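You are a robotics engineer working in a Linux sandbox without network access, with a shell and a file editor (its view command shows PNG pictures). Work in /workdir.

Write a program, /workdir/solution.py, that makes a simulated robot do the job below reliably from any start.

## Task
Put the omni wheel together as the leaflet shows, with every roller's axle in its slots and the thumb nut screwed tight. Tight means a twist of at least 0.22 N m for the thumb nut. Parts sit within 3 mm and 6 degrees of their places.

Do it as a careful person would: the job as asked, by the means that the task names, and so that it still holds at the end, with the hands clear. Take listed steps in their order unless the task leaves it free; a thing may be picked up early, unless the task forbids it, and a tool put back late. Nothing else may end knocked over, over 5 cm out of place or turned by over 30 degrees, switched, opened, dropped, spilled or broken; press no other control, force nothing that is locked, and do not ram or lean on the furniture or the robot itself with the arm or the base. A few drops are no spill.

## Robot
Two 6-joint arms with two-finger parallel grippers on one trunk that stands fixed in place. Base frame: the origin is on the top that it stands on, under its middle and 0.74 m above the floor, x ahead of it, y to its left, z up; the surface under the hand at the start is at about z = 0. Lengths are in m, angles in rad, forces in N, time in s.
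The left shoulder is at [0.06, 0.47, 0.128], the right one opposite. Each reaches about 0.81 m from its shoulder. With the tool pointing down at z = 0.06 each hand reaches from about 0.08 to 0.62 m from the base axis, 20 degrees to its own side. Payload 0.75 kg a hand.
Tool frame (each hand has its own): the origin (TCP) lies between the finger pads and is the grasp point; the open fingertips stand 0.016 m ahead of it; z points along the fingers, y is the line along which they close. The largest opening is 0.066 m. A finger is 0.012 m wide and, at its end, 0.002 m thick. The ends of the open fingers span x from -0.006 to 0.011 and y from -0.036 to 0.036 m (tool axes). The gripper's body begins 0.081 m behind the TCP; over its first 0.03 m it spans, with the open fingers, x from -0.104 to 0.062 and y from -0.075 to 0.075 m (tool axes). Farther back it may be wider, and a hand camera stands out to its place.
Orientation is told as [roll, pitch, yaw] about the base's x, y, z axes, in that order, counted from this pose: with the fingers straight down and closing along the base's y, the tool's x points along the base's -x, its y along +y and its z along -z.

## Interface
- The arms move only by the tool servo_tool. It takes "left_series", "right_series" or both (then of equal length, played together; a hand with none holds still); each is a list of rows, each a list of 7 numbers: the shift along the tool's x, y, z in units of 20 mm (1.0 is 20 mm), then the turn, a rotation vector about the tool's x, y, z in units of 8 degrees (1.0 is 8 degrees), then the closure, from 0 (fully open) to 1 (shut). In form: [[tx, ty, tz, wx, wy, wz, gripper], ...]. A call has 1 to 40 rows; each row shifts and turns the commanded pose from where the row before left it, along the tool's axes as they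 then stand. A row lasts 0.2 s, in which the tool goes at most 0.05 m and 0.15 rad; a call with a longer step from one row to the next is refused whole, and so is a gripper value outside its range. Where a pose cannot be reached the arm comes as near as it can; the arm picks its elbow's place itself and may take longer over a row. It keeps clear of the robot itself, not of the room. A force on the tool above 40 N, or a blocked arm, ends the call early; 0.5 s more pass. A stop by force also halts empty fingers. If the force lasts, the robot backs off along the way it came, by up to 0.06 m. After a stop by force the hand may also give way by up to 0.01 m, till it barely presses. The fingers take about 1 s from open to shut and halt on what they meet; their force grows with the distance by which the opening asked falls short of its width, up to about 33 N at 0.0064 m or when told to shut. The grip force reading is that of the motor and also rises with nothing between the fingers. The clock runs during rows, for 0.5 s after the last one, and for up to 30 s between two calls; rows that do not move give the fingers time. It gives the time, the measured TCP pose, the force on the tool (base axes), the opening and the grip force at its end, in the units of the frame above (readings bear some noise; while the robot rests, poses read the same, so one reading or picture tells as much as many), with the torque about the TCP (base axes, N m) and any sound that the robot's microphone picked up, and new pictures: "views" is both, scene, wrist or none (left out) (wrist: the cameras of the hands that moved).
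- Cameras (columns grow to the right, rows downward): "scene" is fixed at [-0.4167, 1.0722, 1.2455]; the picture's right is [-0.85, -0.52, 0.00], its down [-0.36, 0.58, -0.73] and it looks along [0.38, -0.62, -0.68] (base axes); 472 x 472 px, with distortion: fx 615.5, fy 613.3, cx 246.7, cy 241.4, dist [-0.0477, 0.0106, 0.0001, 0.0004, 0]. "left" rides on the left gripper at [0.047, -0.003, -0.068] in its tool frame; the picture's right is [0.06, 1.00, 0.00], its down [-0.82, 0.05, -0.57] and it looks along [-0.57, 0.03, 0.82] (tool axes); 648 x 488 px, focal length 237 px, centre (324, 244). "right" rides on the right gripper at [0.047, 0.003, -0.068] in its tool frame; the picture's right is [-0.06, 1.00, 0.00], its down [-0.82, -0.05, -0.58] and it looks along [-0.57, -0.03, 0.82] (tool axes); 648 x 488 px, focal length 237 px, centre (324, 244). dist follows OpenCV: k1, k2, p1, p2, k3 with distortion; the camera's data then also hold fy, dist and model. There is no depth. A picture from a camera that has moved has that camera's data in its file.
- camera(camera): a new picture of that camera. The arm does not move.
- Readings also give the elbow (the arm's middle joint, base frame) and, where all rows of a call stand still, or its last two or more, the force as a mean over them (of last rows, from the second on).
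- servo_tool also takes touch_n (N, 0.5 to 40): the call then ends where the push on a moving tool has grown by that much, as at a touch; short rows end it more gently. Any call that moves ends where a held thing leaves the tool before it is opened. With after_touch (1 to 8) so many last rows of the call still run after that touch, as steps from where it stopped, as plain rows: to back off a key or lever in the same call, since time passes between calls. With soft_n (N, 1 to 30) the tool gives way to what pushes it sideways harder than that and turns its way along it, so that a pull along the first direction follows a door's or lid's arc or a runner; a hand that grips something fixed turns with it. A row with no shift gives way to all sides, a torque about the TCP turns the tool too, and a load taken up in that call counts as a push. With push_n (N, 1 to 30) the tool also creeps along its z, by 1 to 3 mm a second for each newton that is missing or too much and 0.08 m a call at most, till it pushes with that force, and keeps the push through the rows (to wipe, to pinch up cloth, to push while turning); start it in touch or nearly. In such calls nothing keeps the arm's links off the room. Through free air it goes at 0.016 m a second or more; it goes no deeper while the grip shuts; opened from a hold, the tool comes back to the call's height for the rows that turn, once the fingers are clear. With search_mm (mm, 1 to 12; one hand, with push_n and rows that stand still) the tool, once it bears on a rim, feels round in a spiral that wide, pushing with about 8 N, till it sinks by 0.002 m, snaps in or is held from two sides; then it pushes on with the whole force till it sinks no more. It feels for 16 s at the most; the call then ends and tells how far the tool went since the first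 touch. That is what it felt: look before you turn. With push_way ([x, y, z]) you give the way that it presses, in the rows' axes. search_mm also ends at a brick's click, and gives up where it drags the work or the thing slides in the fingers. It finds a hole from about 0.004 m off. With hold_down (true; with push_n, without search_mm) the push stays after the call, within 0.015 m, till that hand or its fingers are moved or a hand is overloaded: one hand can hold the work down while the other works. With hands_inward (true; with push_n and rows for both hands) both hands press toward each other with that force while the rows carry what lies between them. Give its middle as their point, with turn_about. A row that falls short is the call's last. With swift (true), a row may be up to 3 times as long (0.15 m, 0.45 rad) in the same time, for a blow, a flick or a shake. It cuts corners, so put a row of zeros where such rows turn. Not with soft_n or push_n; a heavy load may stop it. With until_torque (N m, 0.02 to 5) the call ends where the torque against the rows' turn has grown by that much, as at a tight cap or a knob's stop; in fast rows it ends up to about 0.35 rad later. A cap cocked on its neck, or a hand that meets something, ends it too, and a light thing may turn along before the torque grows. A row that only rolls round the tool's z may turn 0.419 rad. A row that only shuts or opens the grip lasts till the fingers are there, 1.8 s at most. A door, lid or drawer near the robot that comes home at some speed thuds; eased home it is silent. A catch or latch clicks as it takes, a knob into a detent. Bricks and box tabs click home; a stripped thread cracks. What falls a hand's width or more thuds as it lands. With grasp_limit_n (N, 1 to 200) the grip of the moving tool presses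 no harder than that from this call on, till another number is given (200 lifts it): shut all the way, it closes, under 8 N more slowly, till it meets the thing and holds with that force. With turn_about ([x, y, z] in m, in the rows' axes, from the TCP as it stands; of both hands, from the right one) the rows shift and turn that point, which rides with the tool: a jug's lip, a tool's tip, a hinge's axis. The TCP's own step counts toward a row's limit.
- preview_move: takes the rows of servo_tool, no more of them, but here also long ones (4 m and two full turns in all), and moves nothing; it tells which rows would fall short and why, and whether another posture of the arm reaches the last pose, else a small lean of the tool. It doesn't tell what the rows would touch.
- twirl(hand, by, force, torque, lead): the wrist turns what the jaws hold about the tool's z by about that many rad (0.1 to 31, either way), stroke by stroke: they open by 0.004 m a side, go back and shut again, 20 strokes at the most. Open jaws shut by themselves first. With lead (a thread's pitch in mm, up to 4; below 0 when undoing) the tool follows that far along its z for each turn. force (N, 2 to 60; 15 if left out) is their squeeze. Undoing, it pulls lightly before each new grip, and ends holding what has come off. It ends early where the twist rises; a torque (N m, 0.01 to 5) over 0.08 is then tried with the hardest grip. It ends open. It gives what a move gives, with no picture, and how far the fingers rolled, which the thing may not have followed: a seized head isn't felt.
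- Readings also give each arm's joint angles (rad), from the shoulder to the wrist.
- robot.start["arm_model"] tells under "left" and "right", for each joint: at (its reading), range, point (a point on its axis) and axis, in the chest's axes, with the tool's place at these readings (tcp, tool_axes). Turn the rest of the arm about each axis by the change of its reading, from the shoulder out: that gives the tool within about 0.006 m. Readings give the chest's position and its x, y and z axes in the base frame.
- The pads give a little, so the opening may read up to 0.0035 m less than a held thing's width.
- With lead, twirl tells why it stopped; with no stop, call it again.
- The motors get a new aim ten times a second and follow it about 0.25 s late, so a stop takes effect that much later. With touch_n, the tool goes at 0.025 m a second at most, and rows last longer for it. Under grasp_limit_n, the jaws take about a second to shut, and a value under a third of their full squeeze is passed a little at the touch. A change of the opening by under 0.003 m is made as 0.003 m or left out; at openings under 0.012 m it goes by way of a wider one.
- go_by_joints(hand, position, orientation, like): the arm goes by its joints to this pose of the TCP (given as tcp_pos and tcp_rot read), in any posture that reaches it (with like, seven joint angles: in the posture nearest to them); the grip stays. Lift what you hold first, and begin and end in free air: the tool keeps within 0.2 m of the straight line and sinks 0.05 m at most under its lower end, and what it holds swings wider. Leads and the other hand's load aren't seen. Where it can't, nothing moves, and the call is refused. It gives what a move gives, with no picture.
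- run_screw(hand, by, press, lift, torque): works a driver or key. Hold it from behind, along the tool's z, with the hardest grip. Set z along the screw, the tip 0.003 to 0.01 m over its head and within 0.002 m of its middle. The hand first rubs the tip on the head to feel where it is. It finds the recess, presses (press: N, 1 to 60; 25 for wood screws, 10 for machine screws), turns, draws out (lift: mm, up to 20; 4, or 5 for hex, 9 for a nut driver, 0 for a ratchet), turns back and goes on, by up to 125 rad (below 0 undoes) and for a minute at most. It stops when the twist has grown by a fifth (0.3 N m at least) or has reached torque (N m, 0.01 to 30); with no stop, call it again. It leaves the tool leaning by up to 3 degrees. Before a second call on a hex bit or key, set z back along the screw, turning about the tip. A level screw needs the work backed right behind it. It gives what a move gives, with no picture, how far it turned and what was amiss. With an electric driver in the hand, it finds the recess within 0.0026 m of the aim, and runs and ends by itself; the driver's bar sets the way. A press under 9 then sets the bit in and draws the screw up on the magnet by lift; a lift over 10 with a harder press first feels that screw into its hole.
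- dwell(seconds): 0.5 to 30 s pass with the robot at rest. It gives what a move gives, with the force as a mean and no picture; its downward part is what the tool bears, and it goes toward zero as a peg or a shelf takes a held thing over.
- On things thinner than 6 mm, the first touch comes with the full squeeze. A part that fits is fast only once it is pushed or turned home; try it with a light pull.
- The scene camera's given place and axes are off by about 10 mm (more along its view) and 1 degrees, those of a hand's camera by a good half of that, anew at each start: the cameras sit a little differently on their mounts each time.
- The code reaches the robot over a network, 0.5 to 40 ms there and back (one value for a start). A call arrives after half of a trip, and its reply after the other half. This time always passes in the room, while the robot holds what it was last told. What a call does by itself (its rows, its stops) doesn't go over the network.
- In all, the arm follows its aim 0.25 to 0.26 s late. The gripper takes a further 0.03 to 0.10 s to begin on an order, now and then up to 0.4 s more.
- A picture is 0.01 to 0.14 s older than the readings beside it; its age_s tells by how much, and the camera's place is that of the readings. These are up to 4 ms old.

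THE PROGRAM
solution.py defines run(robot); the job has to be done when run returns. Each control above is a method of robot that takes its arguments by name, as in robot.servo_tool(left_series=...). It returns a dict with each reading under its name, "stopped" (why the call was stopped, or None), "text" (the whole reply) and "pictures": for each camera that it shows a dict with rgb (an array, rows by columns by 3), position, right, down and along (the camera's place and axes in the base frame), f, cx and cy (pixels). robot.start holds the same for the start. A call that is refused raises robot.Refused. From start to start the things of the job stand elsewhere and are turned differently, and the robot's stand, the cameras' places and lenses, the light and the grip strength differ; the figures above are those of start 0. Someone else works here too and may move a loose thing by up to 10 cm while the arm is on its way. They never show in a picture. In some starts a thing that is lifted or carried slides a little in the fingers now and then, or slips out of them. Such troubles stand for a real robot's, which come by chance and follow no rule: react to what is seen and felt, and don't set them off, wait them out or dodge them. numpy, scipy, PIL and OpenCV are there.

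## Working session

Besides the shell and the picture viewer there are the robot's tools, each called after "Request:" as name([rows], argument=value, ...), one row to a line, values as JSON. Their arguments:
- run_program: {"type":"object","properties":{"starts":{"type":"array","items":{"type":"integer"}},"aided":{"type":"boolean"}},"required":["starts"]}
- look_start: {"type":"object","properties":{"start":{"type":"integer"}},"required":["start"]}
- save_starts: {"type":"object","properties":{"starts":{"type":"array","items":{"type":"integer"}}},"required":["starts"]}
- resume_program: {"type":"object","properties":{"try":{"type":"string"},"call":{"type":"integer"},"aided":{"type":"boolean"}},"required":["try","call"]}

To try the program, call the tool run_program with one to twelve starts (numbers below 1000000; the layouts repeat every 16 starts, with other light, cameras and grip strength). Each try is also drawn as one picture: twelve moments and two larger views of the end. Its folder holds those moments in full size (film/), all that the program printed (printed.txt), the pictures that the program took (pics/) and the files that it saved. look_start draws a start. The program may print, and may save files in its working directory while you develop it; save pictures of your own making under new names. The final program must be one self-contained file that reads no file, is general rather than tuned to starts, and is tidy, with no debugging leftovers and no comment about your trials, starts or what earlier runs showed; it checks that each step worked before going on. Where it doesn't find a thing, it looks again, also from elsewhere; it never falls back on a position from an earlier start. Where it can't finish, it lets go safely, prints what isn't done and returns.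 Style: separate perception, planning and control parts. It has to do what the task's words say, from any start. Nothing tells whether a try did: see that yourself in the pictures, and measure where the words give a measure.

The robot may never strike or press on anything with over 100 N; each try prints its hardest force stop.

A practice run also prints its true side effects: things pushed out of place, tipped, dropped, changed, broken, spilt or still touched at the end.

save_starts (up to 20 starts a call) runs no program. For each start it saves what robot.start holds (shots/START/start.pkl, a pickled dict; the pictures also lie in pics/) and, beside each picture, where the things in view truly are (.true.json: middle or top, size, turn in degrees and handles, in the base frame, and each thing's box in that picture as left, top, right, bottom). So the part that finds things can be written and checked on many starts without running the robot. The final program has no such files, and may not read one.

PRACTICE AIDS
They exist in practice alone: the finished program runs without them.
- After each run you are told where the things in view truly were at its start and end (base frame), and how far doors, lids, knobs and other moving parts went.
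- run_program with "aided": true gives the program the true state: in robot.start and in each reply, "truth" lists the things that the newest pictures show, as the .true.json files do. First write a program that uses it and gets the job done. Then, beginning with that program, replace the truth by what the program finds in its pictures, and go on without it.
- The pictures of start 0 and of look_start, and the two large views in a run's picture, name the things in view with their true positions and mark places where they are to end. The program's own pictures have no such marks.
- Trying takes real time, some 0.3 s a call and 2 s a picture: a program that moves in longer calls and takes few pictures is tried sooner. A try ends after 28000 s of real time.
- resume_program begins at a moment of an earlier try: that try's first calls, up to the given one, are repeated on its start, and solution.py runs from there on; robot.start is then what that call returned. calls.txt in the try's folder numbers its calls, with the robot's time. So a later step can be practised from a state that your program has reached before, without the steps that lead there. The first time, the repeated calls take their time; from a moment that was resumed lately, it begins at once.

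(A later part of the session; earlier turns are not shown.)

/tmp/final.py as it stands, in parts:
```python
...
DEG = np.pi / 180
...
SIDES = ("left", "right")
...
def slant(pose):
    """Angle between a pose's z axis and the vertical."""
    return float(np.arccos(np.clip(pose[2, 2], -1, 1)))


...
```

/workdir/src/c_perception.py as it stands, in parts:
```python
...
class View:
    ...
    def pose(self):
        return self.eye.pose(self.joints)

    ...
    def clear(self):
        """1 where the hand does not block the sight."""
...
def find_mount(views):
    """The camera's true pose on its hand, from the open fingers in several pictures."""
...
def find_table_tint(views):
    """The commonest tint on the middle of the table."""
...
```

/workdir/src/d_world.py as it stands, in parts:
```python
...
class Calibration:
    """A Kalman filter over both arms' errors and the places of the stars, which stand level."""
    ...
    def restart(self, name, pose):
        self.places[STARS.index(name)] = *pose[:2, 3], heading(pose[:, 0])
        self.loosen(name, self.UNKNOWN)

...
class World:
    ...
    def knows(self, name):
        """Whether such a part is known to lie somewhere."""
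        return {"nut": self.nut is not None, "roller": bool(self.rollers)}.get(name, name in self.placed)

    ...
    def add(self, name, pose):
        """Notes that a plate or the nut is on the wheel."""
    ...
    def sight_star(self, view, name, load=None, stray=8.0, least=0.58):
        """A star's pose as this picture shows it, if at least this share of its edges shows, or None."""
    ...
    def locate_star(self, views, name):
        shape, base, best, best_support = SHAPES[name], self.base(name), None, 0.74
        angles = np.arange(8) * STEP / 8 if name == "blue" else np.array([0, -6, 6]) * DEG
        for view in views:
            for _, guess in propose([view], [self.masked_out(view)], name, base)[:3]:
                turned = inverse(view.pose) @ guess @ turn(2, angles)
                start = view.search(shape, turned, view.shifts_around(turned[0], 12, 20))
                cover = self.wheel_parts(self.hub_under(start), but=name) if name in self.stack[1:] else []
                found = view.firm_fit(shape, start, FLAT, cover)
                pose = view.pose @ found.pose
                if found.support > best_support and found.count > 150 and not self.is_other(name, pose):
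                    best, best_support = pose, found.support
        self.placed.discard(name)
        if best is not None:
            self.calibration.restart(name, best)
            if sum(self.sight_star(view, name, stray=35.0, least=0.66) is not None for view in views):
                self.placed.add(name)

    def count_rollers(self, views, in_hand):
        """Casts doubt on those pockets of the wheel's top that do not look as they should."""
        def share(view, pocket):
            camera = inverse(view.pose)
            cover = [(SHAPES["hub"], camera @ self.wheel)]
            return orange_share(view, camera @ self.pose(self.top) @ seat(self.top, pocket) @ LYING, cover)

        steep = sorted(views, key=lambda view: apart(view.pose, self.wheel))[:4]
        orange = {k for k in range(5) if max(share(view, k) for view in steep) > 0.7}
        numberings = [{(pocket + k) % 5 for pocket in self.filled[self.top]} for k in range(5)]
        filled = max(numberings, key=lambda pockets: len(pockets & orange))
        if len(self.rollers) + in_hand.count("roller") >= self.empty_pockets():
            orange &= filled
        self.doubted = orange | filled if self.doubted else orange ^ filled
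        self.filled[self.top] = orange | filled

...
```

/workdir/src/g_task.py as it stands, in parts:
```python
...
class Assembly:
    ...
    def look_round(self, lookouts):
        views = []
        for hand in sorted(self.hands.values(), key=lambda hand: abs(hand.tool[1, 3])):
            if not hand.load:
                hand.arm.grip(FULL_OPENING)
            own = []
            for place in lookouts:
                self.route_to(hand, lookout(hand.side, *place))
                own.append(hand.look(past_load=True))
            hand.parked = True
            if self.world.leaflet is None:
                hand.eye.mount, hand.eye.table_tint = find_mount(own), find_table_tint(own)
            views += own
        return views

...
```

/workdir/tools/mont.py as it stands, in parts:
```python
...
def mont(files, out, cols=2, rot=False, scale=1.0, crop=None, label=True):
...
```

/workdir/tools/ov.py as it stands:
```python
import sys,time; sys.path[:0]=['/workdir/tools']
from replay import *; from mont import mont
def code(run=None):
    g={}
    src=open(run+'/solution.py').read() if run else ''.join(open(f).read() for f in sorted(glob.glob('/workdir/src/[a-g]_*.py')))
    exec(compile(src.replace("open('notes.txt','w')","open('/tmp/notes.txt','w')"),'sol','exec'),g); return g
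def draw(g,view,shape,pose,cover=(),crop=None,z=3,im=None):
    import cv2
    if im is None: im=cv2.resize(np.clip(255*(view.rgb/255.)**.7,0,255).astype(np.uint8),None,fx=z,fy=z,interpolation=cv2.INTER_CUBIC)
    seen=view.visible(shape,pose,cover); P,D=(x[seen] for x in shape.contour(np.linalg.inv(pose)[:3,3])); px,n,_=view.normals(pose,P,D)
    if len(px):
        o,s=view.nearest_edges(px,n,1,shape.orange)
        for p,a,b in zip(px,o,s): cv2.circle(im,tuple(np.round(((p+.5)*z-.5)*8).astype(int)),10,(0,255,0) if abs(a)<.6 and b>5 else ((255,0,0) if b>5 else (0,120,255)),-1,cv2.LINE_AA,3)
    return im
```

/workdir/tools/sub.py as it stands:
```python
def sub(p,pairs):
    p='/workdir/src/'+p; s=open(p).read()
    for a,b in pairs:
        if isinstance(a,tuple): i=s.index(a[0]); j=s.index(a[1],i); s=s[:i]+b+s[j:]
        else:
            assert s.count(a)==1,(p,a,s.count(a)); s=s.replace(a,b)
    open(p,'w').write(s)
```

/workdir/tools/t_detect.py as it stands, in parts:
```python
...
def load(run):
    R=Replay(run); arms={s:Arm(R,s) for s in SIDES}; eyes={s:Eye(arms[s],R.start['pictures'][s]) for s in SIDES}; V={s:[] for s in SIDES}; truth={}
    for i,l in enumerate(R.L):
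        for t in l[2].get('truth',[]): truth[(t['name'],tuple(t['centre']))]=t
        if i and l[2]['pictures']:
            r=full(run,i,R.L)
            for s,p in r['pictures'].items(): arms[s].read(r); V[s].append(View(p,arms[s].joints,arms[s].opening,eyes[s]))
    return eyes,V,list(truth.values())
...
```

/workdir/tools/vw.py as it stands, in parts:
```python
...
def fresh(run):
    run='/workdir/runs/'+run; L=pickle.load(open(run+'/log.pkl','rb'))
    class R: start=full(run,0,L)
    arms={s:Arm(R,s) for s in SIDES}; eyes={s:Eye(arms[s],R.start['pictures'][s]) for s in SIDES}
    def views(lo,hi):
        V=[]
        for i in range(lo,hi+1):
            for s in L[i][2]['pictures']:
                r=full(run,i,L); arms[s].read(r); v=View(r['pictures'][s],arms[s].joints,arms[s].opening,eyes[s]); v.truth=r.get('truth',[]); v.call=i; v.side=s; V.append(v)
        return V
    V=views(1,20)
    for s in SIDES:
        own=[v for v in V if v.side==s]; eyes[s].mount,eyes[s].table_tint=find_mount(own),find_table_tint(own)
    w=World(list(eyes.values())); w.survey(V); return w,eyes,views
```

View /workdir/view/a.png

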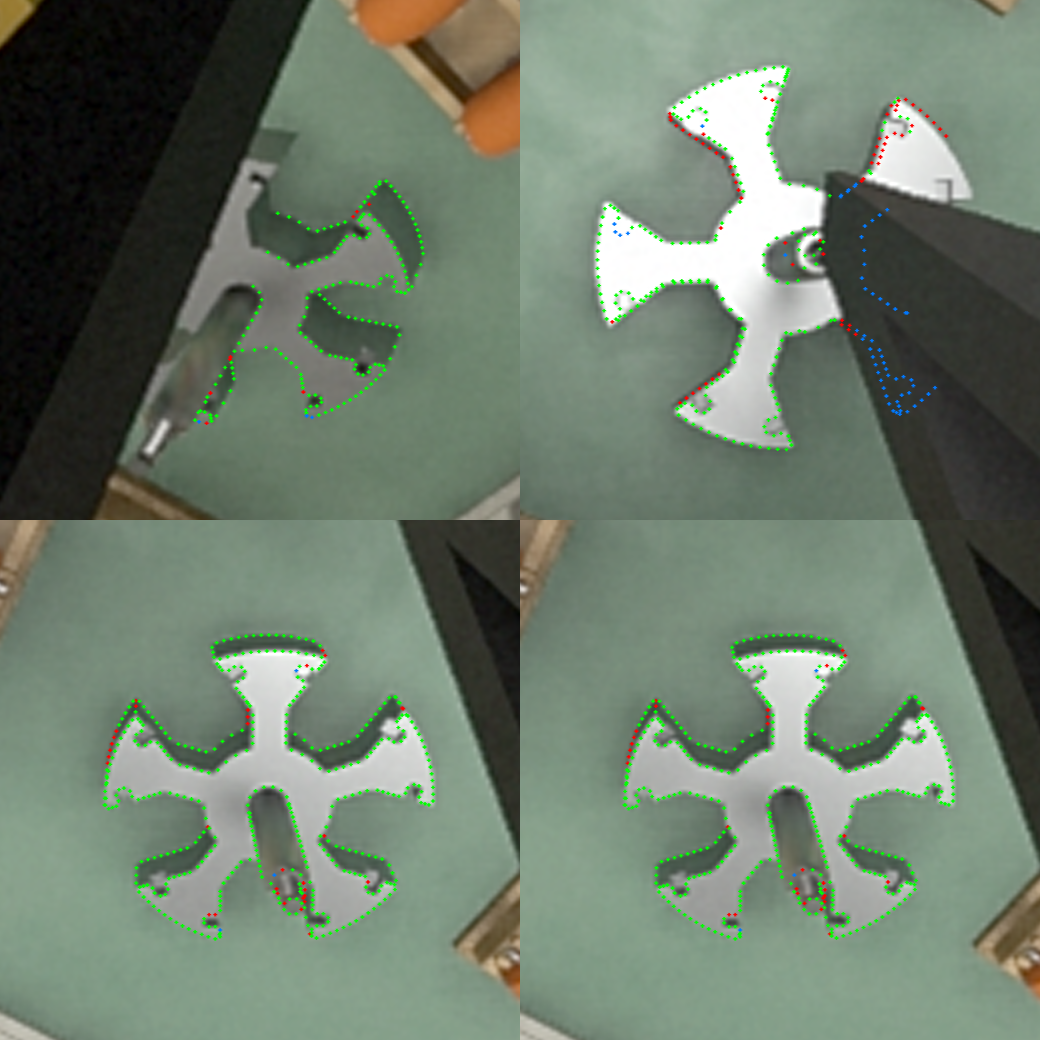

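```bash
cd /workdir/tools; cat > /tmp/t3.py <<'EOF'
import sys; sys.path.insert(0,'/workdir/tools')
from vw import *
L=pickle.load(open('/workdir/runs/028_start10/log.pkl','rb'))
for i in range(11,19): r=L[i][2]; print(i,L[i][0],L[i][1],r['time_s'],r['right_tcp_pos'],r['right_joint angles'],r['right_gripper_width'],r['right_ft_force'],r['stopped'],[p.get('age_s') for p in r['pictures'].values()])
w,eyes,views=fresh('028_start10'); V=views(13,20)
mont([np.clip(v.rgb*(0.55+.45*v.clear[...,None])+[[[40,0,0]]]*(1-v.clear[...,None]),0,255).astype(np.uint8) for v in V],'/workdir/view/a.png',2)
EOF
python3 /tmp/t3.py
```

```text
11 servo_tool {'left_series': 1, 'views': 'wrist'} 20.5 [0.3929, -0.3026, 0.254] [0.468, 0.056, 0.0, 1.417, -0.003, 1.681, 0.466] 0.0661 [1.1, 0.0, -0.1] None [0.054]
12 servo_tool {'right_series': 2} 21.6 [0.3929, -0.3026, 0.254] [0.468, 0.056, 0.0, 1.417, -0.003, 1.681, 0.466] 0.0661 [0.4, -0.4, 0.7] None []
13 servo_tool {'right_series': 18} 25.7 [0.321, -0.151, 0.2441] [0.641, 0.161, 0.0, 1.403, 0.524, 1.611, 1.527] 0.0661 [-5.2, -4.6, -1.8] None []
14 servo_tool {'right_series': 1, 'views': 'wrist'} 26.5 [0.321, -0.151, 0.2441] [0.641, 0.161, 0.0, 1.403, 0.524, 1.611, 1.527] 0.0661 [-2.9, -1.0, -1.8] None [0.04]
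15 servo_tool {'right_series': 14} 29.8 [0.2618, -0.226, 0.2436] [0.632, 0.035, 0.0, 1.567, 0.419, 1.864, 0.949] 0.0661 [9.6, 7.3, 4.8] None []
16 servo_tool {'right_series': 1, 'views': 'wrist'} 30.5 [0.2618, -0.2261, 0.2437] [0.632, 0.035, 0.0, 1.567, 0.419, 1.864, 0.949] 0.0661 [2.5, 3.1, -1.2] None [0.038]
17 servo_tool {'right_series': 18} 34.6 [0.2617, -0.2348, 0.2592] [0.836, 0.068, 0.0, 1.426, 0.045, 2.002, 0.148] 0.0661 [-3.7, -4.6, -3.4] None []
18 servo_tool {'right_series': 1, 'views': 'wrist'} 35.4 [0.2618, -0.2349, 0.2593] [0.836, 0.068, 0.0, 1.426, 0.044, 2.002, 0.147] 0.0661 [-4.7, -5.0, -6.7] None [0.027]
```

View /workdir/view/a.png

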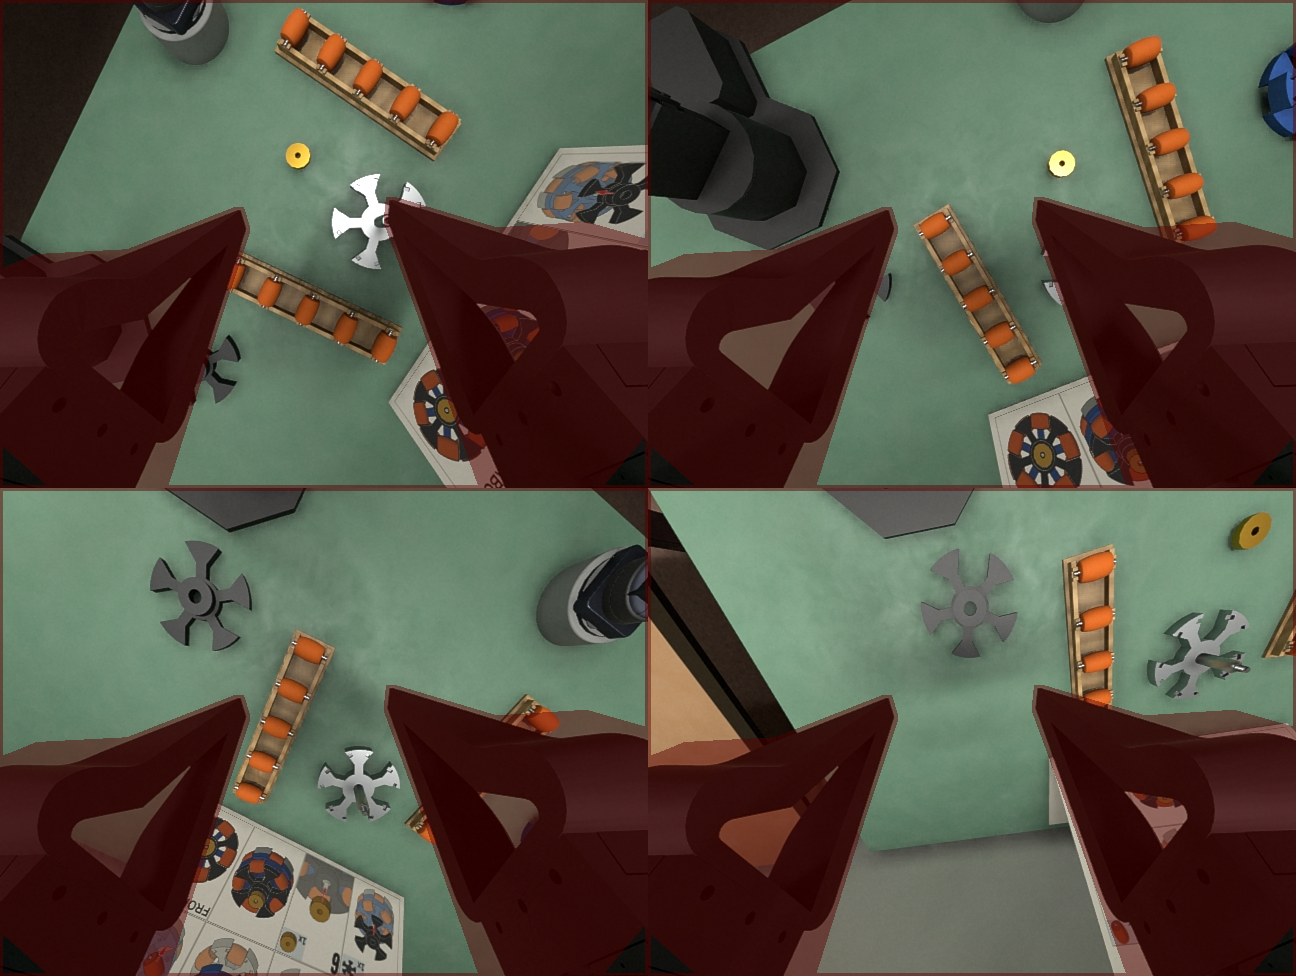

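```bash
cd /workdir/tools; cat > e_tmp.py <<'EOF'
from sub import sub
sub('g_task.py',[('''                hand.eye.mount, hand.eye.table_tint = find_mount(own), find_table_tint(own)
''','''                hand.eye.mount = find_mount(own)
                hand.eye.table_tint = find_table_tint(own)
''')])
EOF
python3 e_tmp.py; sed -i 's/eyes\[s\].mount,eyes\[s\].table_tint=find_mount(own),find_table_tint(own)/eyes[s].mount=find_mount(own); eyes[s].table_tint=find_table_tint(own)/' vw.py
cat > t_first.py <<'EOF'
# the first survey of recorded runs, with the current source: each fit's disagreement with the final calibration
from vw import *
upd=Calibration.update; A=[]
def u(s,view,name,base,found):
    ok=upd(s,view,name,base,found); A.append((view,name,found,ok)); return ok
Calibration.update=u
for run in sys.argv[1:]:
    A.clear(); run=run.split('/')[-1]; w,eyes,views=fresh(run)
    s=['MISSING '+n for n in('hub','blue','black','nut') if not w.knows(n)]
    bad=[]
    for v,n,f,ok in A:
        P=v.pose@f.pose; d=np.linalg.norm(P[:3,3]-w.pose(n)[:3,3]); t=slant(P)/DEG
        if not ok or d>5 or t>1.3: bad.append(f'{n}@{v.call} {f.support:.2f}/{f.count} {"ok" if ok else "REJ"} {d:.0f}mm {t:.1f}deg')
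    print(run,s,len(w.rollers),'fits',[sum(v.side==k and ok for v,n,f,ok in A) for k in SIDES],'strong',[sum(v.side==k and f.support>.84 and f.count>150 for v,n,f,ok in A) for k in SIDES],bad,flush=True)
EOF
(python3 t_first.py ../runs/031_* ../runs/029_start[3-6] > /tmp/a.txt 2>&1 &  python3 t_first.py ../runs/028_* ../runs/029_start[0-2] ../runs/029_start1? > /tmp/b.txt 2>&1; wait); cat /tmp/a.txt /tmp/b.txt
```

```text
031_start100 [] 10 fits [4, 8] strong [4, 7] ['hub@11 0.93/84 ok 7mm 0.4deg']
031_start101 [] 10 fits [8, 8] strong [7, 6] ['hub@7 0.94/72 ok 8mm 0.9deg']
031_start102 [] 10 fits [7, 5] strong [7, 4] []
031_start103 [] 10 fits [6, 5] strong [6, 4] []
031_start104 [] 10 fits [8, 8] strong [7, 7] []
031_start105 [] 10 fits [9, 5] strong [8, 1] ['black@5 0.70/120 ok 1mm 1.6deg']
031_start106 [] 10 fits [7, 6] strong [6, 4] ['hub@14 0.84/230 ok 2mm 2.3deg', 'black@14 0.88/165 ok 8mm 1.6deg']
031_start107 [] 10 fits [7, 7] strong [6, 4] []
031_start108 [] 10 fits [6, 7] strong [6, 4] ['blue@18 0.85/95 ok 9mm 0.8deg']
031_start109 [] 10 fits [7, 6] strong [6, 5] []
031_start110 [] 10 fits [7, 6] strong [6, 3] []
031_start111 [] 10 fits [6, 8] strong [6, 3] []
029_start4 [] 10 fits [5, 8] strong [4, 7] []
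029_start5 [] 10 fits [6, 8] strong [5, 8] []
029_start6 [] 10 fits [7, 4] strong [7, 4] []
028_start10 [] 10 fits [7, 7] strong [5, 4] []
028_start13 [] 10 fits [7, 6] strong [7, 5] []
028_start14 [] 10 fits [7, 6] strong [4, 5] []
028_start3 [] 10 fits [8, 7] strong [5, 6] []
028_start4 [] 10 fits [5, 8] strong [4, 7] []
028_start7 [] 10 fits [7, 6] strong [4, 5] ['black@11 0.92/124 ok 1mm 1.3deg']
028_start8 [] 10 fits [7, 8] strong [5, 7] []
028_start9 [] 10 fits [9, 6] strong [8, 6] []
029_start0 [] 10 fits [7, 7] strong [6, 7] []
029_start1 [] 10 fits [8, 7] strong [8, 5] []
029_start2 [] 10 fits [9, 7] strong [8, 6] []
029_start11 [] 10 fits [7, 6] strong [7, 2] []
029_start12 [] 10 fits [6, 5] strong [6, 1] ['hub@9 0.86/73 ok 7mm 0.9deg']
029_start15 [] 10 fits [8, 7] strong [2, 4] ['black@14 0.91/108 ok 5mm 1.4deg']
```

```bash
cd /workdir/tools; cat > e_tmp.py <<'EOF'
from sub import sub
sub('d_world.py',[(('''        if best is not None:
            self.calibration.restart(name, best)''','''    def count_rollers'''),'''        if best is not None:
            self.calibration.restart(name, best)
            unused = views
            for least in (0.86, 0.66):      # the clearest pictures first, so that they can overrule the others
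                unused = [view for view in unused if self.sight_star(view, name, stray=35.0, least=least) is None]
            if len(unused) < len(views):
                self.placed.add(name)

''')])
EOF
python3 e_tmp.py; python3 t_first.py 028_start10 031_start106 031_start105; python3 final.py /tmp/final.py; ./build.sh tools/p_main.py
```

```text
028_start10 [] 10 fits [7, 7] strong [5, 4] []
031_start106 [] 10 fits [7, 6] strong [6, 4] ['hub@14 0.83/228 ok 2mm 2.6deg', 'black@14 0.89/167 ok 8mm 1.6deg']
031_start105 [] 10 fits [9, 6] strong [8, 1] ['black@5 0.70/120 ok 1mm 1.4deg']
2258 lines
```

Request:
run_program(starts=[204,205,206,207,208,209,210,211,212,213,218,219])

```text
start 204: the program ran to its end; ended at 1015 s after 532 calls; force stops 0; side effects: none; picture: runs/032_start204/film.png
truly, at the start (base frame, m): wheel hub middle [0.191, -0.004, 0.042], turned 116.0 degrees; blue hub plate middle [0.454, 0.311, 0.021], turned 7.0 degrees; black hub plate middle [0.151, -0.301, 0.012], turned 91.0 degrees; roller middle [0.132, 0.163, 0.021], turned -7.0 degrees; roller middle [0.189, 0.156, 0.021], turned -7.0 degrees; roller middle [0.247, 0.149, 0.021], turned -7.0 degrees; roller middle [0.305, 0.142, 0.021], turned 173.0 degrees; roller middle [0.363, 0.136, 0.021], turned 173.0 degrees; roller middle [0.219, -0.164, 0.021], turned 4.0 degrees; roller middle [0.277, -0.16, 0.021], turned 4.0 degrees; roller middle [0.335, -0.156, 0.021], turned 4.0 degrees; roller middle [0.393, -0.152, 0.021], turned -176.0 degrees; roller middle [0.451, -0.148, 0.021], turned -176.0 degrees; thumb nut middle [0.431, -0.066, 0.007], turned 34.0 degrees; roller holder middle [0.247, 0.149, 0.011], turned -97.0 degrees; roller holder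 middle [0.335, -0.156, 0.011], turned -86.0 degrees
truly, at the end (base frame, m): wheel hub middle [0.189, 0.003, 0.042], turned 105.0 degrees; blue hub plate middle [0.189, 0.005, 0.039], turned -38.0 degrees; black hub plate middle [0.187, 0.004, 0.06], turned -2.0 degrees; roller middle [0.206, 0.053, 0.045], turned 70.0 degrees; roller middle [0.175, 0.055, 0.015], turned -74.0 degrees; roller middle [0.148, 0.037, 0.045], turned -38.0 degrees; roller middle [0.241, 0.003, 0.045], turned -2.0 degrees; roller middle [0.203, -0.045, 0.045], turned 106.0 degrees; roller middle [0.146, -0.024, 0.045], turned -146.0 degrees; thumb nut middle [0.188, 0.005, 0.079], turned 32.0 degrees; roller holder middle [0.336, -0.156, 0.011], turned -86.0 degrees; roller holder middle [0.244, 0.152, 0.011], turned -97.0 degrees
The wheel is assembled and its nut is tight.
532 1015s END real 2305

start 205: the program ran to its end; ended at 1005 s after 530 calls; force stops 0; side effects: none; picture: runs/032_start205/film.png
truly, at the start (base frame, m): wheel hub middle [0.367, -0.017, 0.042], turned -91.0 degrees; blue hub plate middle [0.17, 0.268, 0.021], turned -45.0 degrees; black hub plate middle [0.208, -0.332, 0.012], turned 110.0 degrees; roller middle [0.139, 0.128, 0.021], turned -4.0 degrees; roller middle [0.197, 0.124, 0.021], turned -4.0 degrees; roller middle [0.255, 0.12, 0.021], turned -4.0 degrees; roller middle [0.314, 0.116, 0.021], turned 176.0 degrees; roller middle [0.372, 0.112, 0.021], turned 176.0 degrees; roller middle [0.155, -0.178, 0.021], turned -5.0 degrees; roller middle [0.213, -0.183, 0.021], turned -5.0 degrees; roller middle [0.271, -0.188, 0.021], turned -5.0 degrees; roller middle [0.329, -0.193, 0.021], turned 175.0 degrees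; roller middle [0.387, -0.198, 0.021], turned 175.0 degrees; thumb nut middle [0.391, -0.334, 0.007], turned -5.0 degrees; roller holder middle [0.255, 0.12, 0.011], turned -94.0 degrees; roller holder middle [0.271, -0.188, 0.011], turned -95.0 degrees
truly, at the end (base frame, m): wheel hub middle [0.24, -0.001, 0.042], turned -104.0 degrees; blue hub plate middle [0.24, -0.002, 0.039], turned -176.0 degrees; black hub plate middle [0.239, -0.003, 0.06], turned 4.0 degrees; roller middle [0.196, 0.025, 0.045], turned -32.0 degrees; roller middle [0.292, 0.001, 0.045], turned 4.0 degrees; roller middle [0.28, 0.031, 0.015], turned 40.0 degrees; roller middle [0.221, 0.046, 0.015], turned -69.0 degrees; roller middle [0.253, 0.048, 0.045], turned -104.0 degrees; roller middle [0.228, -0.052, 0.015], turned 76.0 degrees; roller middle [0.26, -0.05, 0.045], turned 112.0 degrees; roller middle [0.201, -0.036, 0.045], turned 41.0 degrees; roller middle [0.188, -0.006, 0.015], turned 4.0 degrees; roller middle [0.284, -0.03, 0.015], turned 148.0 degrees; thumb nut middle [0.24, -0.002, 0.079], turned 25.0 degrees; roller holder middle [0.271, -0.188, 0.011], turned -95.0 degrees; roller holder middle [0.254, 0.121, 0.011], turned -94.0 degrees
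The wheel is assembled and its nut is tight.
530 1005s END real 2220

start 206: the program ran to its end; ended at 1056 s after 545 calls; force stops 0; side effects: none; picture: runs/032_start206/film.png
truly, at the start (base frame, m): wheel hub middle [0.363, 0.005, 0.042], turned -58.0 degrees; blue hub plate middle [0.359, 0.327, 0.021], turned 0.0 degrees; black hub plate middle [0.222, -0.319, 0.012], turned 123.0 degrees; roller middle [0.164, 0.14, 0.021], turned 3.0 degrees; roller middle [0.222, 0.144, 0.021], turned 3.0 degrees; roller middle [0.28, 0.147, 0.021], turned 3.0 degrees; roller middle [0.339, 0.151, 0.021], turned -177.0 degrees; roller middle [0.397, 0.154, 0.021], turned -177.0 degrees; roller middle [0.202, -0.137, 0.021], turned -4.0 degrees; roller middle [0.26, -0.141, 0.021], turned -4.0 degrees; roller middle [0.318, -0.145, 0.021], turned -4.0 degrees; roller middle [0.377, -0.149, 0.021], turned 176.0 degrees; roller middle [0.435, -0.152, 0.021], turned 176.0 degrees; thumb nut middle [0.053, -0.088, 0.007], turned -124.0 degrees; roller holder middle [0.318, -0.145, 0.011], turned -94.0 degrees; roller holder middle [0.28, 0.147, 0.011], turned -87.0 degrees
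truly, at the end (base frame, m): wheel hub middle [0.222, 0.009, 0.042], turned -58.0 degrees; blue hub plate middle [0.223, 0.008, 0.039], turned -59.0 degrees; black hub plate middle [0.222, 0.006, 0.06], turned 49.0 degrees; roller middle [0.257, 0.047, 0.045], turned -131.0 degrees; roller middle [0.196, 0.052, 0.045], turned 122.0 degrees; roller middle [0.273, 0.02, 0.015], turned 14.0 degrees; roller middle [0.175, 0.027, 0.015], turned -22.0 degrees; roller middle [0.227, 0.06, 0.015], turned -94.0 degrees; roller middle [0.218, -0.044, 0.045], turned 85.0 degrees; roller middle [0.27, -0.013, 0.045], turned -23.0 degrees; roller middle [0.172, -0.004, 0.045], turned -167.0 degrees; thumb nut middle [0.223, 0.008, 0.079], turned 36.0 degrees; roller holder middle [0.28, 0.149, 0.011], turned -87.0 degrees; roller holder middle [0.318, -0.145, 0.011], turned -94.0 degrees
The wheel is assembled and its nut is tight.
545 1056s END real 2339

start 207: the program ran to its end; ended at 967 s after 520 calls; force stops 0; side effects: none; picture: runs/032_start207/film.png
truly, at the start (base frame, m): wheel hub middle [0.34, -0.027, 0.042], turned -104.0 degrees; blue hub plate middle [0.252, 0.342, 0.021], turned 9.0 degrees; black hub plate middle [0.15, -0.295, 0.012], turned 87.0 degrees; roller middle [0.146, 0.146, 0.021], turned -5.0 degrees; roller middle [0.204, 0.141, 0.021], turned -5.0 degrees; roller middle [0.261, 0.136, 0.021], turned -5.0 degrees; roller middle [0.32, 0.131, 0.021], turned 175.0 degrees; roller middle [0.378, 0.126, 0.021], turned 175.0 degrees; roller middle [0.204, -0.161, 0.021], turned 1.0 degrees; roller middle [0.262, -0.16, 0.021], turned 1.0 degrees; roller middle [0.32, -0.159, 0.021], turned 1.0 degrees;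 roller middle [0.379, -0.158, 0.021], turned -179.0 degrees; roller middle [0.437, -0.157, 0.021], turned -179.0 degrees; thumb nut middle [0.201, -0.042, 0.007], turned 20.0 degrees; roller holder middle [0.32, -0.159, 0.011], turned -89.0 degrees; roller holder middle [0.262, 0.136, 0.011], turned -95.0 degrees
truly, at the end (base frame, m): wheel hub middle [0.342, -0.019, 0.042], turned -118.0 degrees; blue hub plate middle [0.341, -0.02, 0.039], turned -118.0 degrees; black hub plate middle [0.343, -0.02, 0.06], turned -154.0 degrees; roller middle [0.365, 0.026, 0.045], turned -118.0 degrees; roller middle [0.305, 0.017, 0.045], turned -46.0 degrees; roller middle [0.334, 0.031, 0.015], turned -82.0 degrees; roller middle [0.392, -0.029, 0.045], turned 170.0 degrees; roller middle [0.317, -0.067, 0.015], turned 62.0 degrees; roller middle [0.295, -0.043, 0.045], turned 26.0 degrees; roller middle [0.29, -0.011, 0.015], turned -10.0 degrees; roller middle [0.377, -0.058, 0.015], turned 134.0 degrees; roller middle [0.349, -0.071, 0.045], turned 98.0 degrees; thumb nut middle [0.341, -0.02, 0.079], turned 73.0 degrees; roller holder middle [0.321, -0.159, 0.011], turned -89.0 degrees; roller holder middle [0.261, 0.136, 0.011], turned -95.0 degrees
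The wheel is assembled and its nut is tight.
520 967s END real 2018

start 208: the program ran to its end; ended at 1070 s after 576 calls; force stops 0; side effects: none; picture: runs/032_start208/film.png
truly, at the start (base frame, m): wheel hub middle [0.317, -0.014, 0.042], turned -173.0 degrees; blue hub plate middle [0.287, 0.349, 0.021], turned 148.0 degrees; black hub plate middle [0.08, -0.213, 0.012], turned -62.0 degrees; roller middle [0.214, 0.187, 0.021], turned 4.0 degrees; roller middle [0.272, 0.191, 0.021], turned 4.0 degrees; roller middle [0.329, 0.194, 0.021], turned 4.0 degrees; roller middle [0.388, 0.198, 0.021], turned -176.0 degrees; roller middle [0.446, 0.201, 0.021], turned -176.0 degrees; roller middle [0.215, -0.169, 0.021], turned 2.0 degrees; roller middle [0.273, -0.167, 0.021], turned 2.0 degrees; roller middle [0.331, -0.164, 0.021], turned 2.0 degrees; roller middle [0.39, -0.162, 0.021], turned -178.0 degrees; roller middle [0.448, -0.16, 0.021], turned -178.0 degrees; thumb nut middle [0.32, -0.253, 0.007], turned -168.0 degrees; roller holder middle [0.331, -0.164, 0.011], turned -88.0 degrees; roller holder middle [0.33, 0.194, 0.011], turned -86.0 degrees
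truly, at the end (base frame, m): wheel hub middle [0.319, -0.002, 0.042], turned 169.0 degrees; blue hub plate middle [0.318, -0.002, 0.039], turned 169.0 degrees; black hub plate middle [0.317, -0.002, 0.06], turned -11.0 degrees; roller middle [0.343, 0.044, 0.045], turned 61.0 degrees; roller middle [0.282, 0.036, 0.045], turned -47.0 degrees; roller middle [0.369, -0.012, 0.045], turned 169.0 degrees; roller middle [0.293, -0.047, 0.015], turned 61.0 degrees; roller middle [0.324, -0.053, 0.045], turned 97.0 degrees; roller middle [0.354, -0.039, 0.015], turned -47.0 degrees; roller middle [0.267, 0.008, 0.015], turned -11.0 degrees; roller middle [0.271, -0.024, 0.045], turned -155.0 degrees; thumb nut middle [0.318, -0.002, 0.079], turned -160.0 degrees; roller holder middle [0.329, 0.194, 0.011], turned -87.0 degrees; roller holder middle [0.33, -0.165, 0.011], turned -88.0 degrees
The wheel is assembled and its nut is tight.
576 1070s END real 2368

start 209: the program ran to its end; ended at 1049 s after 522 calls; force stops 0; side effects: none; picture: runs/032_start209/film.png
truly, at the start (base frame, m): wheel hub middle [0.32, 0.077, 0.042], turned 59.0 degrees; blue hub plate middle [0.337, 0.41, 0.021], turned 142.0 degrees; black hub plate middle [0.253, -0.268, 0.012], turned -87.0 degrees; roller middle [0.204, 0.243, 0.021], turned 3.0 degrees; roller middle [0.262, 0.245, 0.021], turned 3.0 degrees; roller middle [0.32, 0.248, 0.021], turned 3.0 degrees; roller middle [0.378, 0.251, 0.021], turned -177.0 degrees; roller middle [0.436, 0.254, 0.021], turned -177.0 degrees; roller middle [0.152, -0.1, 0.021], turned 2.0 degrees; roller middle [0.21, -0.098, 0.021], turned 2.0 degrees; roller middle [0.268, -0.096, 0.021], turned 2.0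 degrees; roller middle [0.327, -0.094, 0.021], turned -178.0 degrees; roller middle [0.385, -0.091, 0.021], turned -178.0 degrees; thumb nut middle [0.461, -0.178, 0.007], turned -178.0 degrees; roller holder middle [0.268, -0.096, 0.011], turned -88.0 degrees; roller holder middle [0.32, 0.248, 0.011], turned -87.0 degrees
truly, at the end (base frame, m): wheel hub middle [0.326, 0.072, 0.042], turned 46.0 degrees; blue hub plate middle [0.327, 0.073, 0.039], turned 118.0 degrees; black hub plate middle [0.326, 0.075, 0.06], turned -62.0 degrees; roller middle [0.334, 0.125, 0.045], turned -99.0 degrees; roller middle [0.28, 0.096, 0.045], turned -26.0 degrees; roller middle [0.363, 0.111, 0.015], turned -134.0 degrees; roller middle [0.302, 0.119, 0.015], turned 118.0 degrees; roller middle [0.378, 0.083, 0.045], turned -170.0 degrees; roller middle [0.276, 0.064, 0.015], turned 10.0 degrees; roller middle [0.32, 0.022, 0.015], turned 82.0 degrees; roller middle [0.291, 0.035, 0.045], turned 46.0 degrees; roller middle [0.351, 0.027, 0.045], turned 118.0 degrees; thumb nut middle [0.327, 0.073, 0.079], turned 176.0 degrees; roller holder middle [0.317, 0.249, 0.011], turned -87.0 degrees; roller holder middle [0.269, -0.096, 0.011], turned -88.0 degrees
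The wheel is assembled and its nut is tight.
522 1049s END real 2200

start 210: the program ran to its end; ended at 1136 s after 603 calls; force stops 0; side effects: none; picture: runs/032_start210/film.png
truly, at the start (base frame, m): wheel hub middle [0.289, 0.062, 0.042], turned 135.0 degrees; blue hub plate middle [0.313, 0.443, 0.021], turned -11.0 degrees; black hub plate middle [0.525, -0.273, 0.012], turned -2.0 degrees; roller middle [0.182, 0.255, 0.021], turned -3.0 degrees; roller middle [0.24, 0.252, 0.021], turned -3.0 degrees; roller middle [0.297, 0.249, 0.021], turned -3.0 degrees; roller middle [0.356, 0.246, 0.021], turned 177.0 degrees; roller middle [0.414, 0.242, 0.021], turned 177.0 degrees; roller middle [0.187, -0.119, 0.021], turned -5.0 degrees; roller middle [0.245, -0.124, 0.021], turned -5.0 degrees; roller middle [0.303, -0.129, 0.021], turned -5.0 degrees; roller middle [0.361, -0.134, 0.021], turned 175.0 degrees; roller middle [0.419, -0.139, 0.021], turned 175.0 degrees; thumb nut middle [0.499, -0.141, 0.007], turned 8.0 degrees; roller holder middle [0.303, -0.129, 0.011], turned -95.0 degrees; roller holder middle [0.298, 0.249, 0.011], turned -93.0 degrees
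truly, at the end (base frame, m): wheel hub middle [0.302, 0.054, 0.042], turned 113.0 degrees; blue hub plate middle [0.302, 0.056, 0.039], turned -103.0 degrees; black hub plate middle [0.302, 0.054, 0.06], turned 78.0 degrees; roller middle [0.346, 0.029, 0.015], turned 149.0 degrees; roller middle [0.313, 0.106, 0.045], turned -103.0 degrees; roller middle [0.353, 0.061, 0.045], turned 5.0 degrees; roller middle [0.341, 0.09, 0.015], turned -139.0 degrees; roller middle [0.281, 0.104, 0.015], turned -67.0 degrees; roller middle [0.29, 0.005, 0.015], turned 77.0 degrees; roller middle [0.257, 0.082, 0.045], turned -30.0 degrees; roller middle [0.25, 0.051, 0.015], turned 5.0 degrees; roller middle [0.263, 0.021, 0.045], turned 42.0 degrees; roller middle [0.323, 0.008, 0.045], turned 114.0 degrees; thumb nut middle [0.302, 0.056, 0.079], turned 59.0 degrees; roller holder middle [0.295, 0.25, 0.011], turned -93.0 degrees; roller holder middle [0.303, -0.129, 0.011], turned -95.0 degrees
Setback: the nut is not where it was
The wheel is assembled and its nut is tight.
603 1136s END real 2544

start 211: the program ran to its end; ended at 3554 s after 1492 calls; force stops 0; side effects: none; picture: runs/032_start211/film.png
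truly, at the start (base frame, m): wheel hub middle [0.271, 0.03, 0.042], turned 69.0 degrees; blue hub plate middle [0.337, 0.447, 0.021], turned 51.0 degrees; black hub plate middle [0.141, -0.314, 0.012], turned -110.0 degrees; roller middle [0.149, 0.243, 0.021], turned 0.0 degrees; roller middle [0.207, 0.243, 0.021], turned 0.0 degrees; roller middle [0.265, 0.243, 0.021], turned 0.0 degrees; roller middle [0.324, 0.242, 0.021], turned 180.0 degrees; roller middle [0.382, 0.242, 0.021], turned 180.0 degrees; roller middle [0.123, -0.156, 0.021], turned 10.0 degrees; roller middle [0.18, -0.146, 0.021], turned 10.0 degrees; roller middle [0.237, -0.136, 0.021], turned 10.0 degrees; roller middle [0.295, -0.125, 0.021], turned -170.0 degrees; roller middle [0.352, -0.115, 0.021], turned -170.0 degrees; thumb nut middle [0.294, -0.347, 0.007], turned -62.0 degrees; wheel leaflet middle [0.564, -0.045, 0.133], turned -90.0 degrees; roller holder middle [0.238, -0.135, 0.011], turned -80.0 degrees
truly, at the end (base frame, m): wheel hub middle [0.272, 0.03, 0.042], turned 69.0 degrees; blue hub plate middle [0.272, 0.031, 0.039], turned -3.0 degrees; black hub plate middle [0.271, 0.03, 0.06], turned 33.0 degrees; roller middle [0.324, 0.028, 0.015], turned 176.0 degrees; roller middle [0.316, 0.059, 0.045], turned -147.0 degrees; roller middle [0.26, 0.081, 0.045], turned -75.0 degrees; roller middle [0.232, 0.064, 0.015], turned -39.0 degrees; roller middle [0.292, 0.079, 0.015], turned -111.0 degrees; roller middle [0.221, 0.033, 0.045], turned -3.0 degrees; roller middle [0.286, -0.02, 0.015], turned -75.0 degrees; roller middle [0.228, 0.003, 0.015], turned 33.0 degrees; roller middle [0.254, -0.018, 0.045], turned 69.0 degrees; roller middle [0.313, -0.002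, 0.045], turned 141.0 degrees; thumb nut middle [0.273, 0.031, 0.079], turned -98.0 degrees; roller holder middle [0.266, 0.243, 0.011], turned -90.0 degrees; roller holder middle [0.236, -0.137, 0.011], turned -79.0 degrees
Setback: the right arm was stopped: stopped in row 10 (right hand): the held thing left the tool; the commanded pose is now the measured one
Setback: the nut is not on the stud
Setback: the nut is not where it was
Setback: the nut is not where it was
Setback: the nut is not on the stud
Setback: the nut is not where it was
Setback: the right arm was stopped: stopped in row 5 (right hand): the held thing left the tool; the commanded pose is now the measured one
Setback: the fingers have missed the nut
Setback: the nut is not on the stud
Setback: the nut is not on the stud
Setback: the nut is not on the stud
Setback: the nut is not where it was
Setback: the nut is not where it was
Setback: the nut is not on the stud
Setback: the nut is not where it was
Setback: the nut is not where it was
Setback: the nut is not where it was
Not done: put on the nut, tighten the nut.
1492 3554s END real 6420

start 212: the program ran to its end; ended at 1023 s after 499 calls; force stops 0; side effects: none; picture: runs/032_start212/film.png
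truly, at the start (base frame, m): wheel hub middle [0.387, 0.028, 0.042], turned -165.0 degrees; blue hub plate middle [0.199, 0.014, 0.021], turned 120.0 degrees; black hub plate middle [0.096, -0.278, 0.012], turned -162.0 degrees; roller middle [0.171, 0.18, 0.021], turned -4.0 degrees; roller middle [0.229, 0.176, 0.021], turned -4.0 degrees; roller middle [0.287, 0.172, 0.021], turned -4.0 degrees; roller middle [0.345, 0.169, 0.021], turned 176.0 degrees; roller middle [0.403, 0.165, 0.021], turned 176.0 degrees; roller middle [0.212, -0.16, 0.021], turned 0.0 degrees; roller middle [0.27, -0.16, 0.021], turned 0.0 degrees; roller middle [0.328, -0.16, 0.021], turned 0.0 degrees; roller middle [0.386, -0.16, 0.021], turned 180.0 degrees; roller middle [0.444, -0.16, 0.021], turned -180.0 degrees; thumb nut middle [0.387, -0.087, 0.007], turned 177.0 degrees; roller holder middle [0.328, -0.16, 0.011], turned -90.0 degrees; roller holder middle [0.287, 0.172, 0.011], turned -94.0 degrees
truly, at the end (base frame, m): wheel hub middle [0.108, -0.093, 0.042], turned 148.0 degrees; blue hub plate middle [0.107, -0.092, 0.039], turned 147.0 degrees; black hub plate middle [0.108, -0.094, 0.06], turned 111.0 degrees; roller middle [0.159, -0.089, 0.015], turned 4.0 degrees; roller middle [0.12, -0.042, 0.015], turned -104.0 degrees; roller middle [0.089, -0.044, 0.045], turned -69.0 degrees; roller middle [0.151, -0.121, 0.045], turned 148.0 degrees; roller middle [0.147, -0.06, 0.045], turned -141.0 degrees; roller middle [0.094, -0.143, 0.045], turned 75.0 degrees; roller middle [0.056, -0.095, 0.045], turned 4.0 degrees; roller middle [0.063, -0.065, 0.015], turned -33.0 degrees; thumb nut middle [0.107, -0.092, 0.079], turned 61.0 degrees; roller holder middle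 [0.287, 0.173, 0.011], turned -94.0 degrees; roller holder middle [0.328, -0.16, 0.011], turned -90.0 degrees
The wheel is assembled and its nut is tight.
499 1023s END real 2127

start 213: the program ran to its end; ended at 1034 s after 553 calls; force stops 0; side effects: none; picture: runs/032_start213/film.png
truly, at the start (base frame, m): wheel hub middle [0.324, 0.035, 0.042], turned 171.0 degrees; blue hub plate middle [0.234, 0.404, 0.021], turned 28.0 degrees; black hub plate middle [0.37, -0.349, 0.012], turned -61.0 degrees; roller middle [0.211, 0.187, 0.021], turned 9.0 degrees; roller middle [0.268, 0.196, 0.021], turned 9.0 degrees; roller middle [0.326, 0.205, 0.021], turned 9.0 degrees; roller middle [0.384, 0.214, 0.021], turned -171.0 degrees; roller middle [0.441, 0.224, 0.021], turned -171.0 degrees; roller middle [0.226, -0.117, 0.021], turned -1.0 degrees; roller middle [0.284, -0.118, 0.021], turned -1.0 degrees; roller middle [0.342, -0.119, 0.021], turned -1.0 degrees; roller middle [0.4, -0.12, 0.021], turned 179.0 degrees; roller middle [0.458, -0.121, 0.021], turned 179.0 degrees; thumb nut middle [0.071, -0.094, 0.007], turned -46.0 degrees; roller holder middle [0.342, -0.119, 0.011], turned -91.0 degrees; roller holder middle [0.326, 0.205, 0.011], turned -81.0 degrees
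truly, at the end (base frame, m): wheel hub middle [0.329, 0.035, 0.042], turned 162.0 degrees; blue hub plate middle [0.328, 0.036, 0.039], turned -126.0 degrees; black hub plate middle [0.327, 0.035, 0.06], turned 53.0 degrees; roller middle [0.328, 0.087, 0.015], turned -90.0 degrees; roller middle [0.359, 0.077, 0.045], turned 53.0 degrees; roller middle [0.279, 0.052, 0.015], turned -18.0 degrees; roller middle [0.298, 0.078, 0.045], turned 126.0 degrees; roller middle [0.297, -0.006, 0.015], turned 53.0 degrees; roller middle [0.327, -0.016, 0.045], turned 90.0 degrees; roller middle [0.377, 0.019, 0.045], turned -18.0 degrees; roller middle [0.358, -0.007, 0.015], turned 126.0 degrees; roller middle [0.278, 0.02, 0.045], turned 18.0 degrees; thumb nut middle [0.328, 0.036, 0.079], turned -68.0 degrees; roller holder middle [0.326, 0.206, 0.011], turned -81.0 degrees; roller holder middle [0.342, -0.119, 0.011], turned -91.0 degrees
The wheel is assembled and its nut is tight.
553 1034s END real 2244

start 218: the program ran to its end; ended at 1192 s after 629 calls; force stops 0; side effects: none; picture: runs/032_start218/film.png
truly, at the start (base frame, m): wheel hub middle [0.368, -0.102, 0.042], turned 177.0 degrees; blue hub plate middle [0.268, 0.25, 0.021], turned -102.0 degrees; black hub plate middle [0.248, -0.425, 0.012], turned 21.0 degrees; roller middle [0.139, 0.055, 0.021], turned -4.0 degrees; roller middle [0.197, 0.051, 0.021], turned -4.0 degrees; roller middle [0.255, 0.048, 0.021], turned -4.0 degrees; roller middle [0.314, 0.044, 0.021], turned 176.0 degrees; roller middle [0.371, 0.04, 0.021], turned 176.0 degrees; roller middle [0.23, -0.27, 0.021], turned 6.0 degrees; roller middle [0.288, -0.264, 0.021], turned 6.0 degrees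; roller middle [0.346, -0.257, 0.021], turned 6.0 degrees; roller middle [0.404, -0.25, 0.021], turned -174.0 degrees; roller middle [0.462, -0.244, 0.021], turned -174.0 degrees; thumb nut middle [0.223, -0.081, 0.007], turned -149.0 degrees; roller holder middle [0.255, 0.048, 0.011], turned -94.0 degrees; roller holder middle [0.346, -0.257, 0.011], turned -84.0 degrees
truly, at the end (base frame, m): wheel hub middle [0.369, -0.103, 0.042], turned 171.0 degrees; blue hub plate middle [0.368, -0.102, 0.039], turned -116.0 degrees; black hub plate middle [0.369, -0.104, 0.06], turned 136.0 degrees; roller middle [0.419, -0.11, 0.045], turned -8.0 degrees; roller middle [0.322, -0.127, 0.045], turned 28.0 degrees; roller middle [0.331, -0.066, 0.045], turned -44.0 degrees; roller middle [0.391, -0.056, 0.045], turned -116.0 degrees; roller middle [0.414, -0.079, 0.015], turned -153.0 degrees; roller middle [0.345, -0.149, 0.015], turned 63.0 degrees; roller middle [0.405, -0.139, 0.015], turned 135.0 degrees; roller middle [0.316, -0.095, 0.015], turned -8.0 degrees; roller middle [0.377, -0.153, 0.045], turned 100.0 degrees; thumb nut middle [0.368, -0.102, 0.079], turned -118.0 degrees; roller holder middle [0.346, -0.258, 0.011], turned -83.0 degrees
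Setback: the fingers do not get down to the black
The wheel is assembled and its nut is tight.
629 1192s END real 2418

start 219: the program ran to its end; ended at 1037 s after 538 calls; force stops 0; side effects: none; picture: runs/032_start219/film.png
truly, at the start (base frame, m): wheel hub middle [0.16, 0.025, 0.042], turned -74.0 degrees; blue hub plate middle [0.399, 0.337, 0.021], turned 133.0 degrees; black hub plate middle [0.25, -0.303, 0.012], turned -167.0 degrees; roller middle [0.198, 0.161, 0.021], turned 1.0 degrees; roller middle [0.256, 0.162, 0.021], turned 1.0 degrees; roller middle [0.314, 0.163, 0.021], turned 1.0 degrees; roller middle [0.372, 0.163, 0.021], turned -179.0 degrees; roller middle [0.43, 0.164, 0.021], turned -179.0 degrees; roller middle [0.223, -0.125, 0.021], turned -10.0 degrees; roller middle [0.28, -0.135, 0.021], turned -10.0 degrees; roller middle [0.337, -0.145, 0.021], turned -10.0 degrees; roller middle [0.395, -0.156, 0.021], turned 170.0 degrees; roller middle [0.452, -0.166, 0.021], turned 170.0 degrees; thumb nut middle [0.125, -0.134, 0.007], turned -148.0 degrees; roller holder middle [0.314, 0.163, 0.011], turned -89.0 degrees; roller holder middle [0.337, -0.145, 0.011], turned -100.0 degrees
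truly, at the end (base frame, m): wheel hub middle [0.223, 0.009, 0.042], turned -70.0 degrees; blue hub plate middle [0.224, 0.008, 0.039], turned 75.0 degrees; black hub plate middle [0.225, 0.008, 0.06], turned -176.0 degrees; roller middle [0.264, 0.041, 0.045], turned -140.0 degrees; roller middle [0.205, 0.056, 0.045], turned -68.0 degrees; roller middle [0.238, 0.058, 0.015], turned -105.0 degrees; roller middle [0.18, 0.037, 0.015], turned 146.0 degrees; roller middle [0.267, -0.02, 0.045], turned -32.0 degrees; roller middle [0.172, 0.004, 0.045], turned 3.0 degrees; roller middle [0.211, -0.042, 0.045], turned -105.0 degrees; thumb nut middle [0.223, 0.008, 0.079], turned -62.0 degrees; roller holder middle [0.316, 0.164, 0.011], turned -90.0 degrees; roller holder middle [0.337, -0.146, 0.011], turned -100.0 degrees
The wheel is assembled and its nut is tight.
538 1037s END real 2280
```

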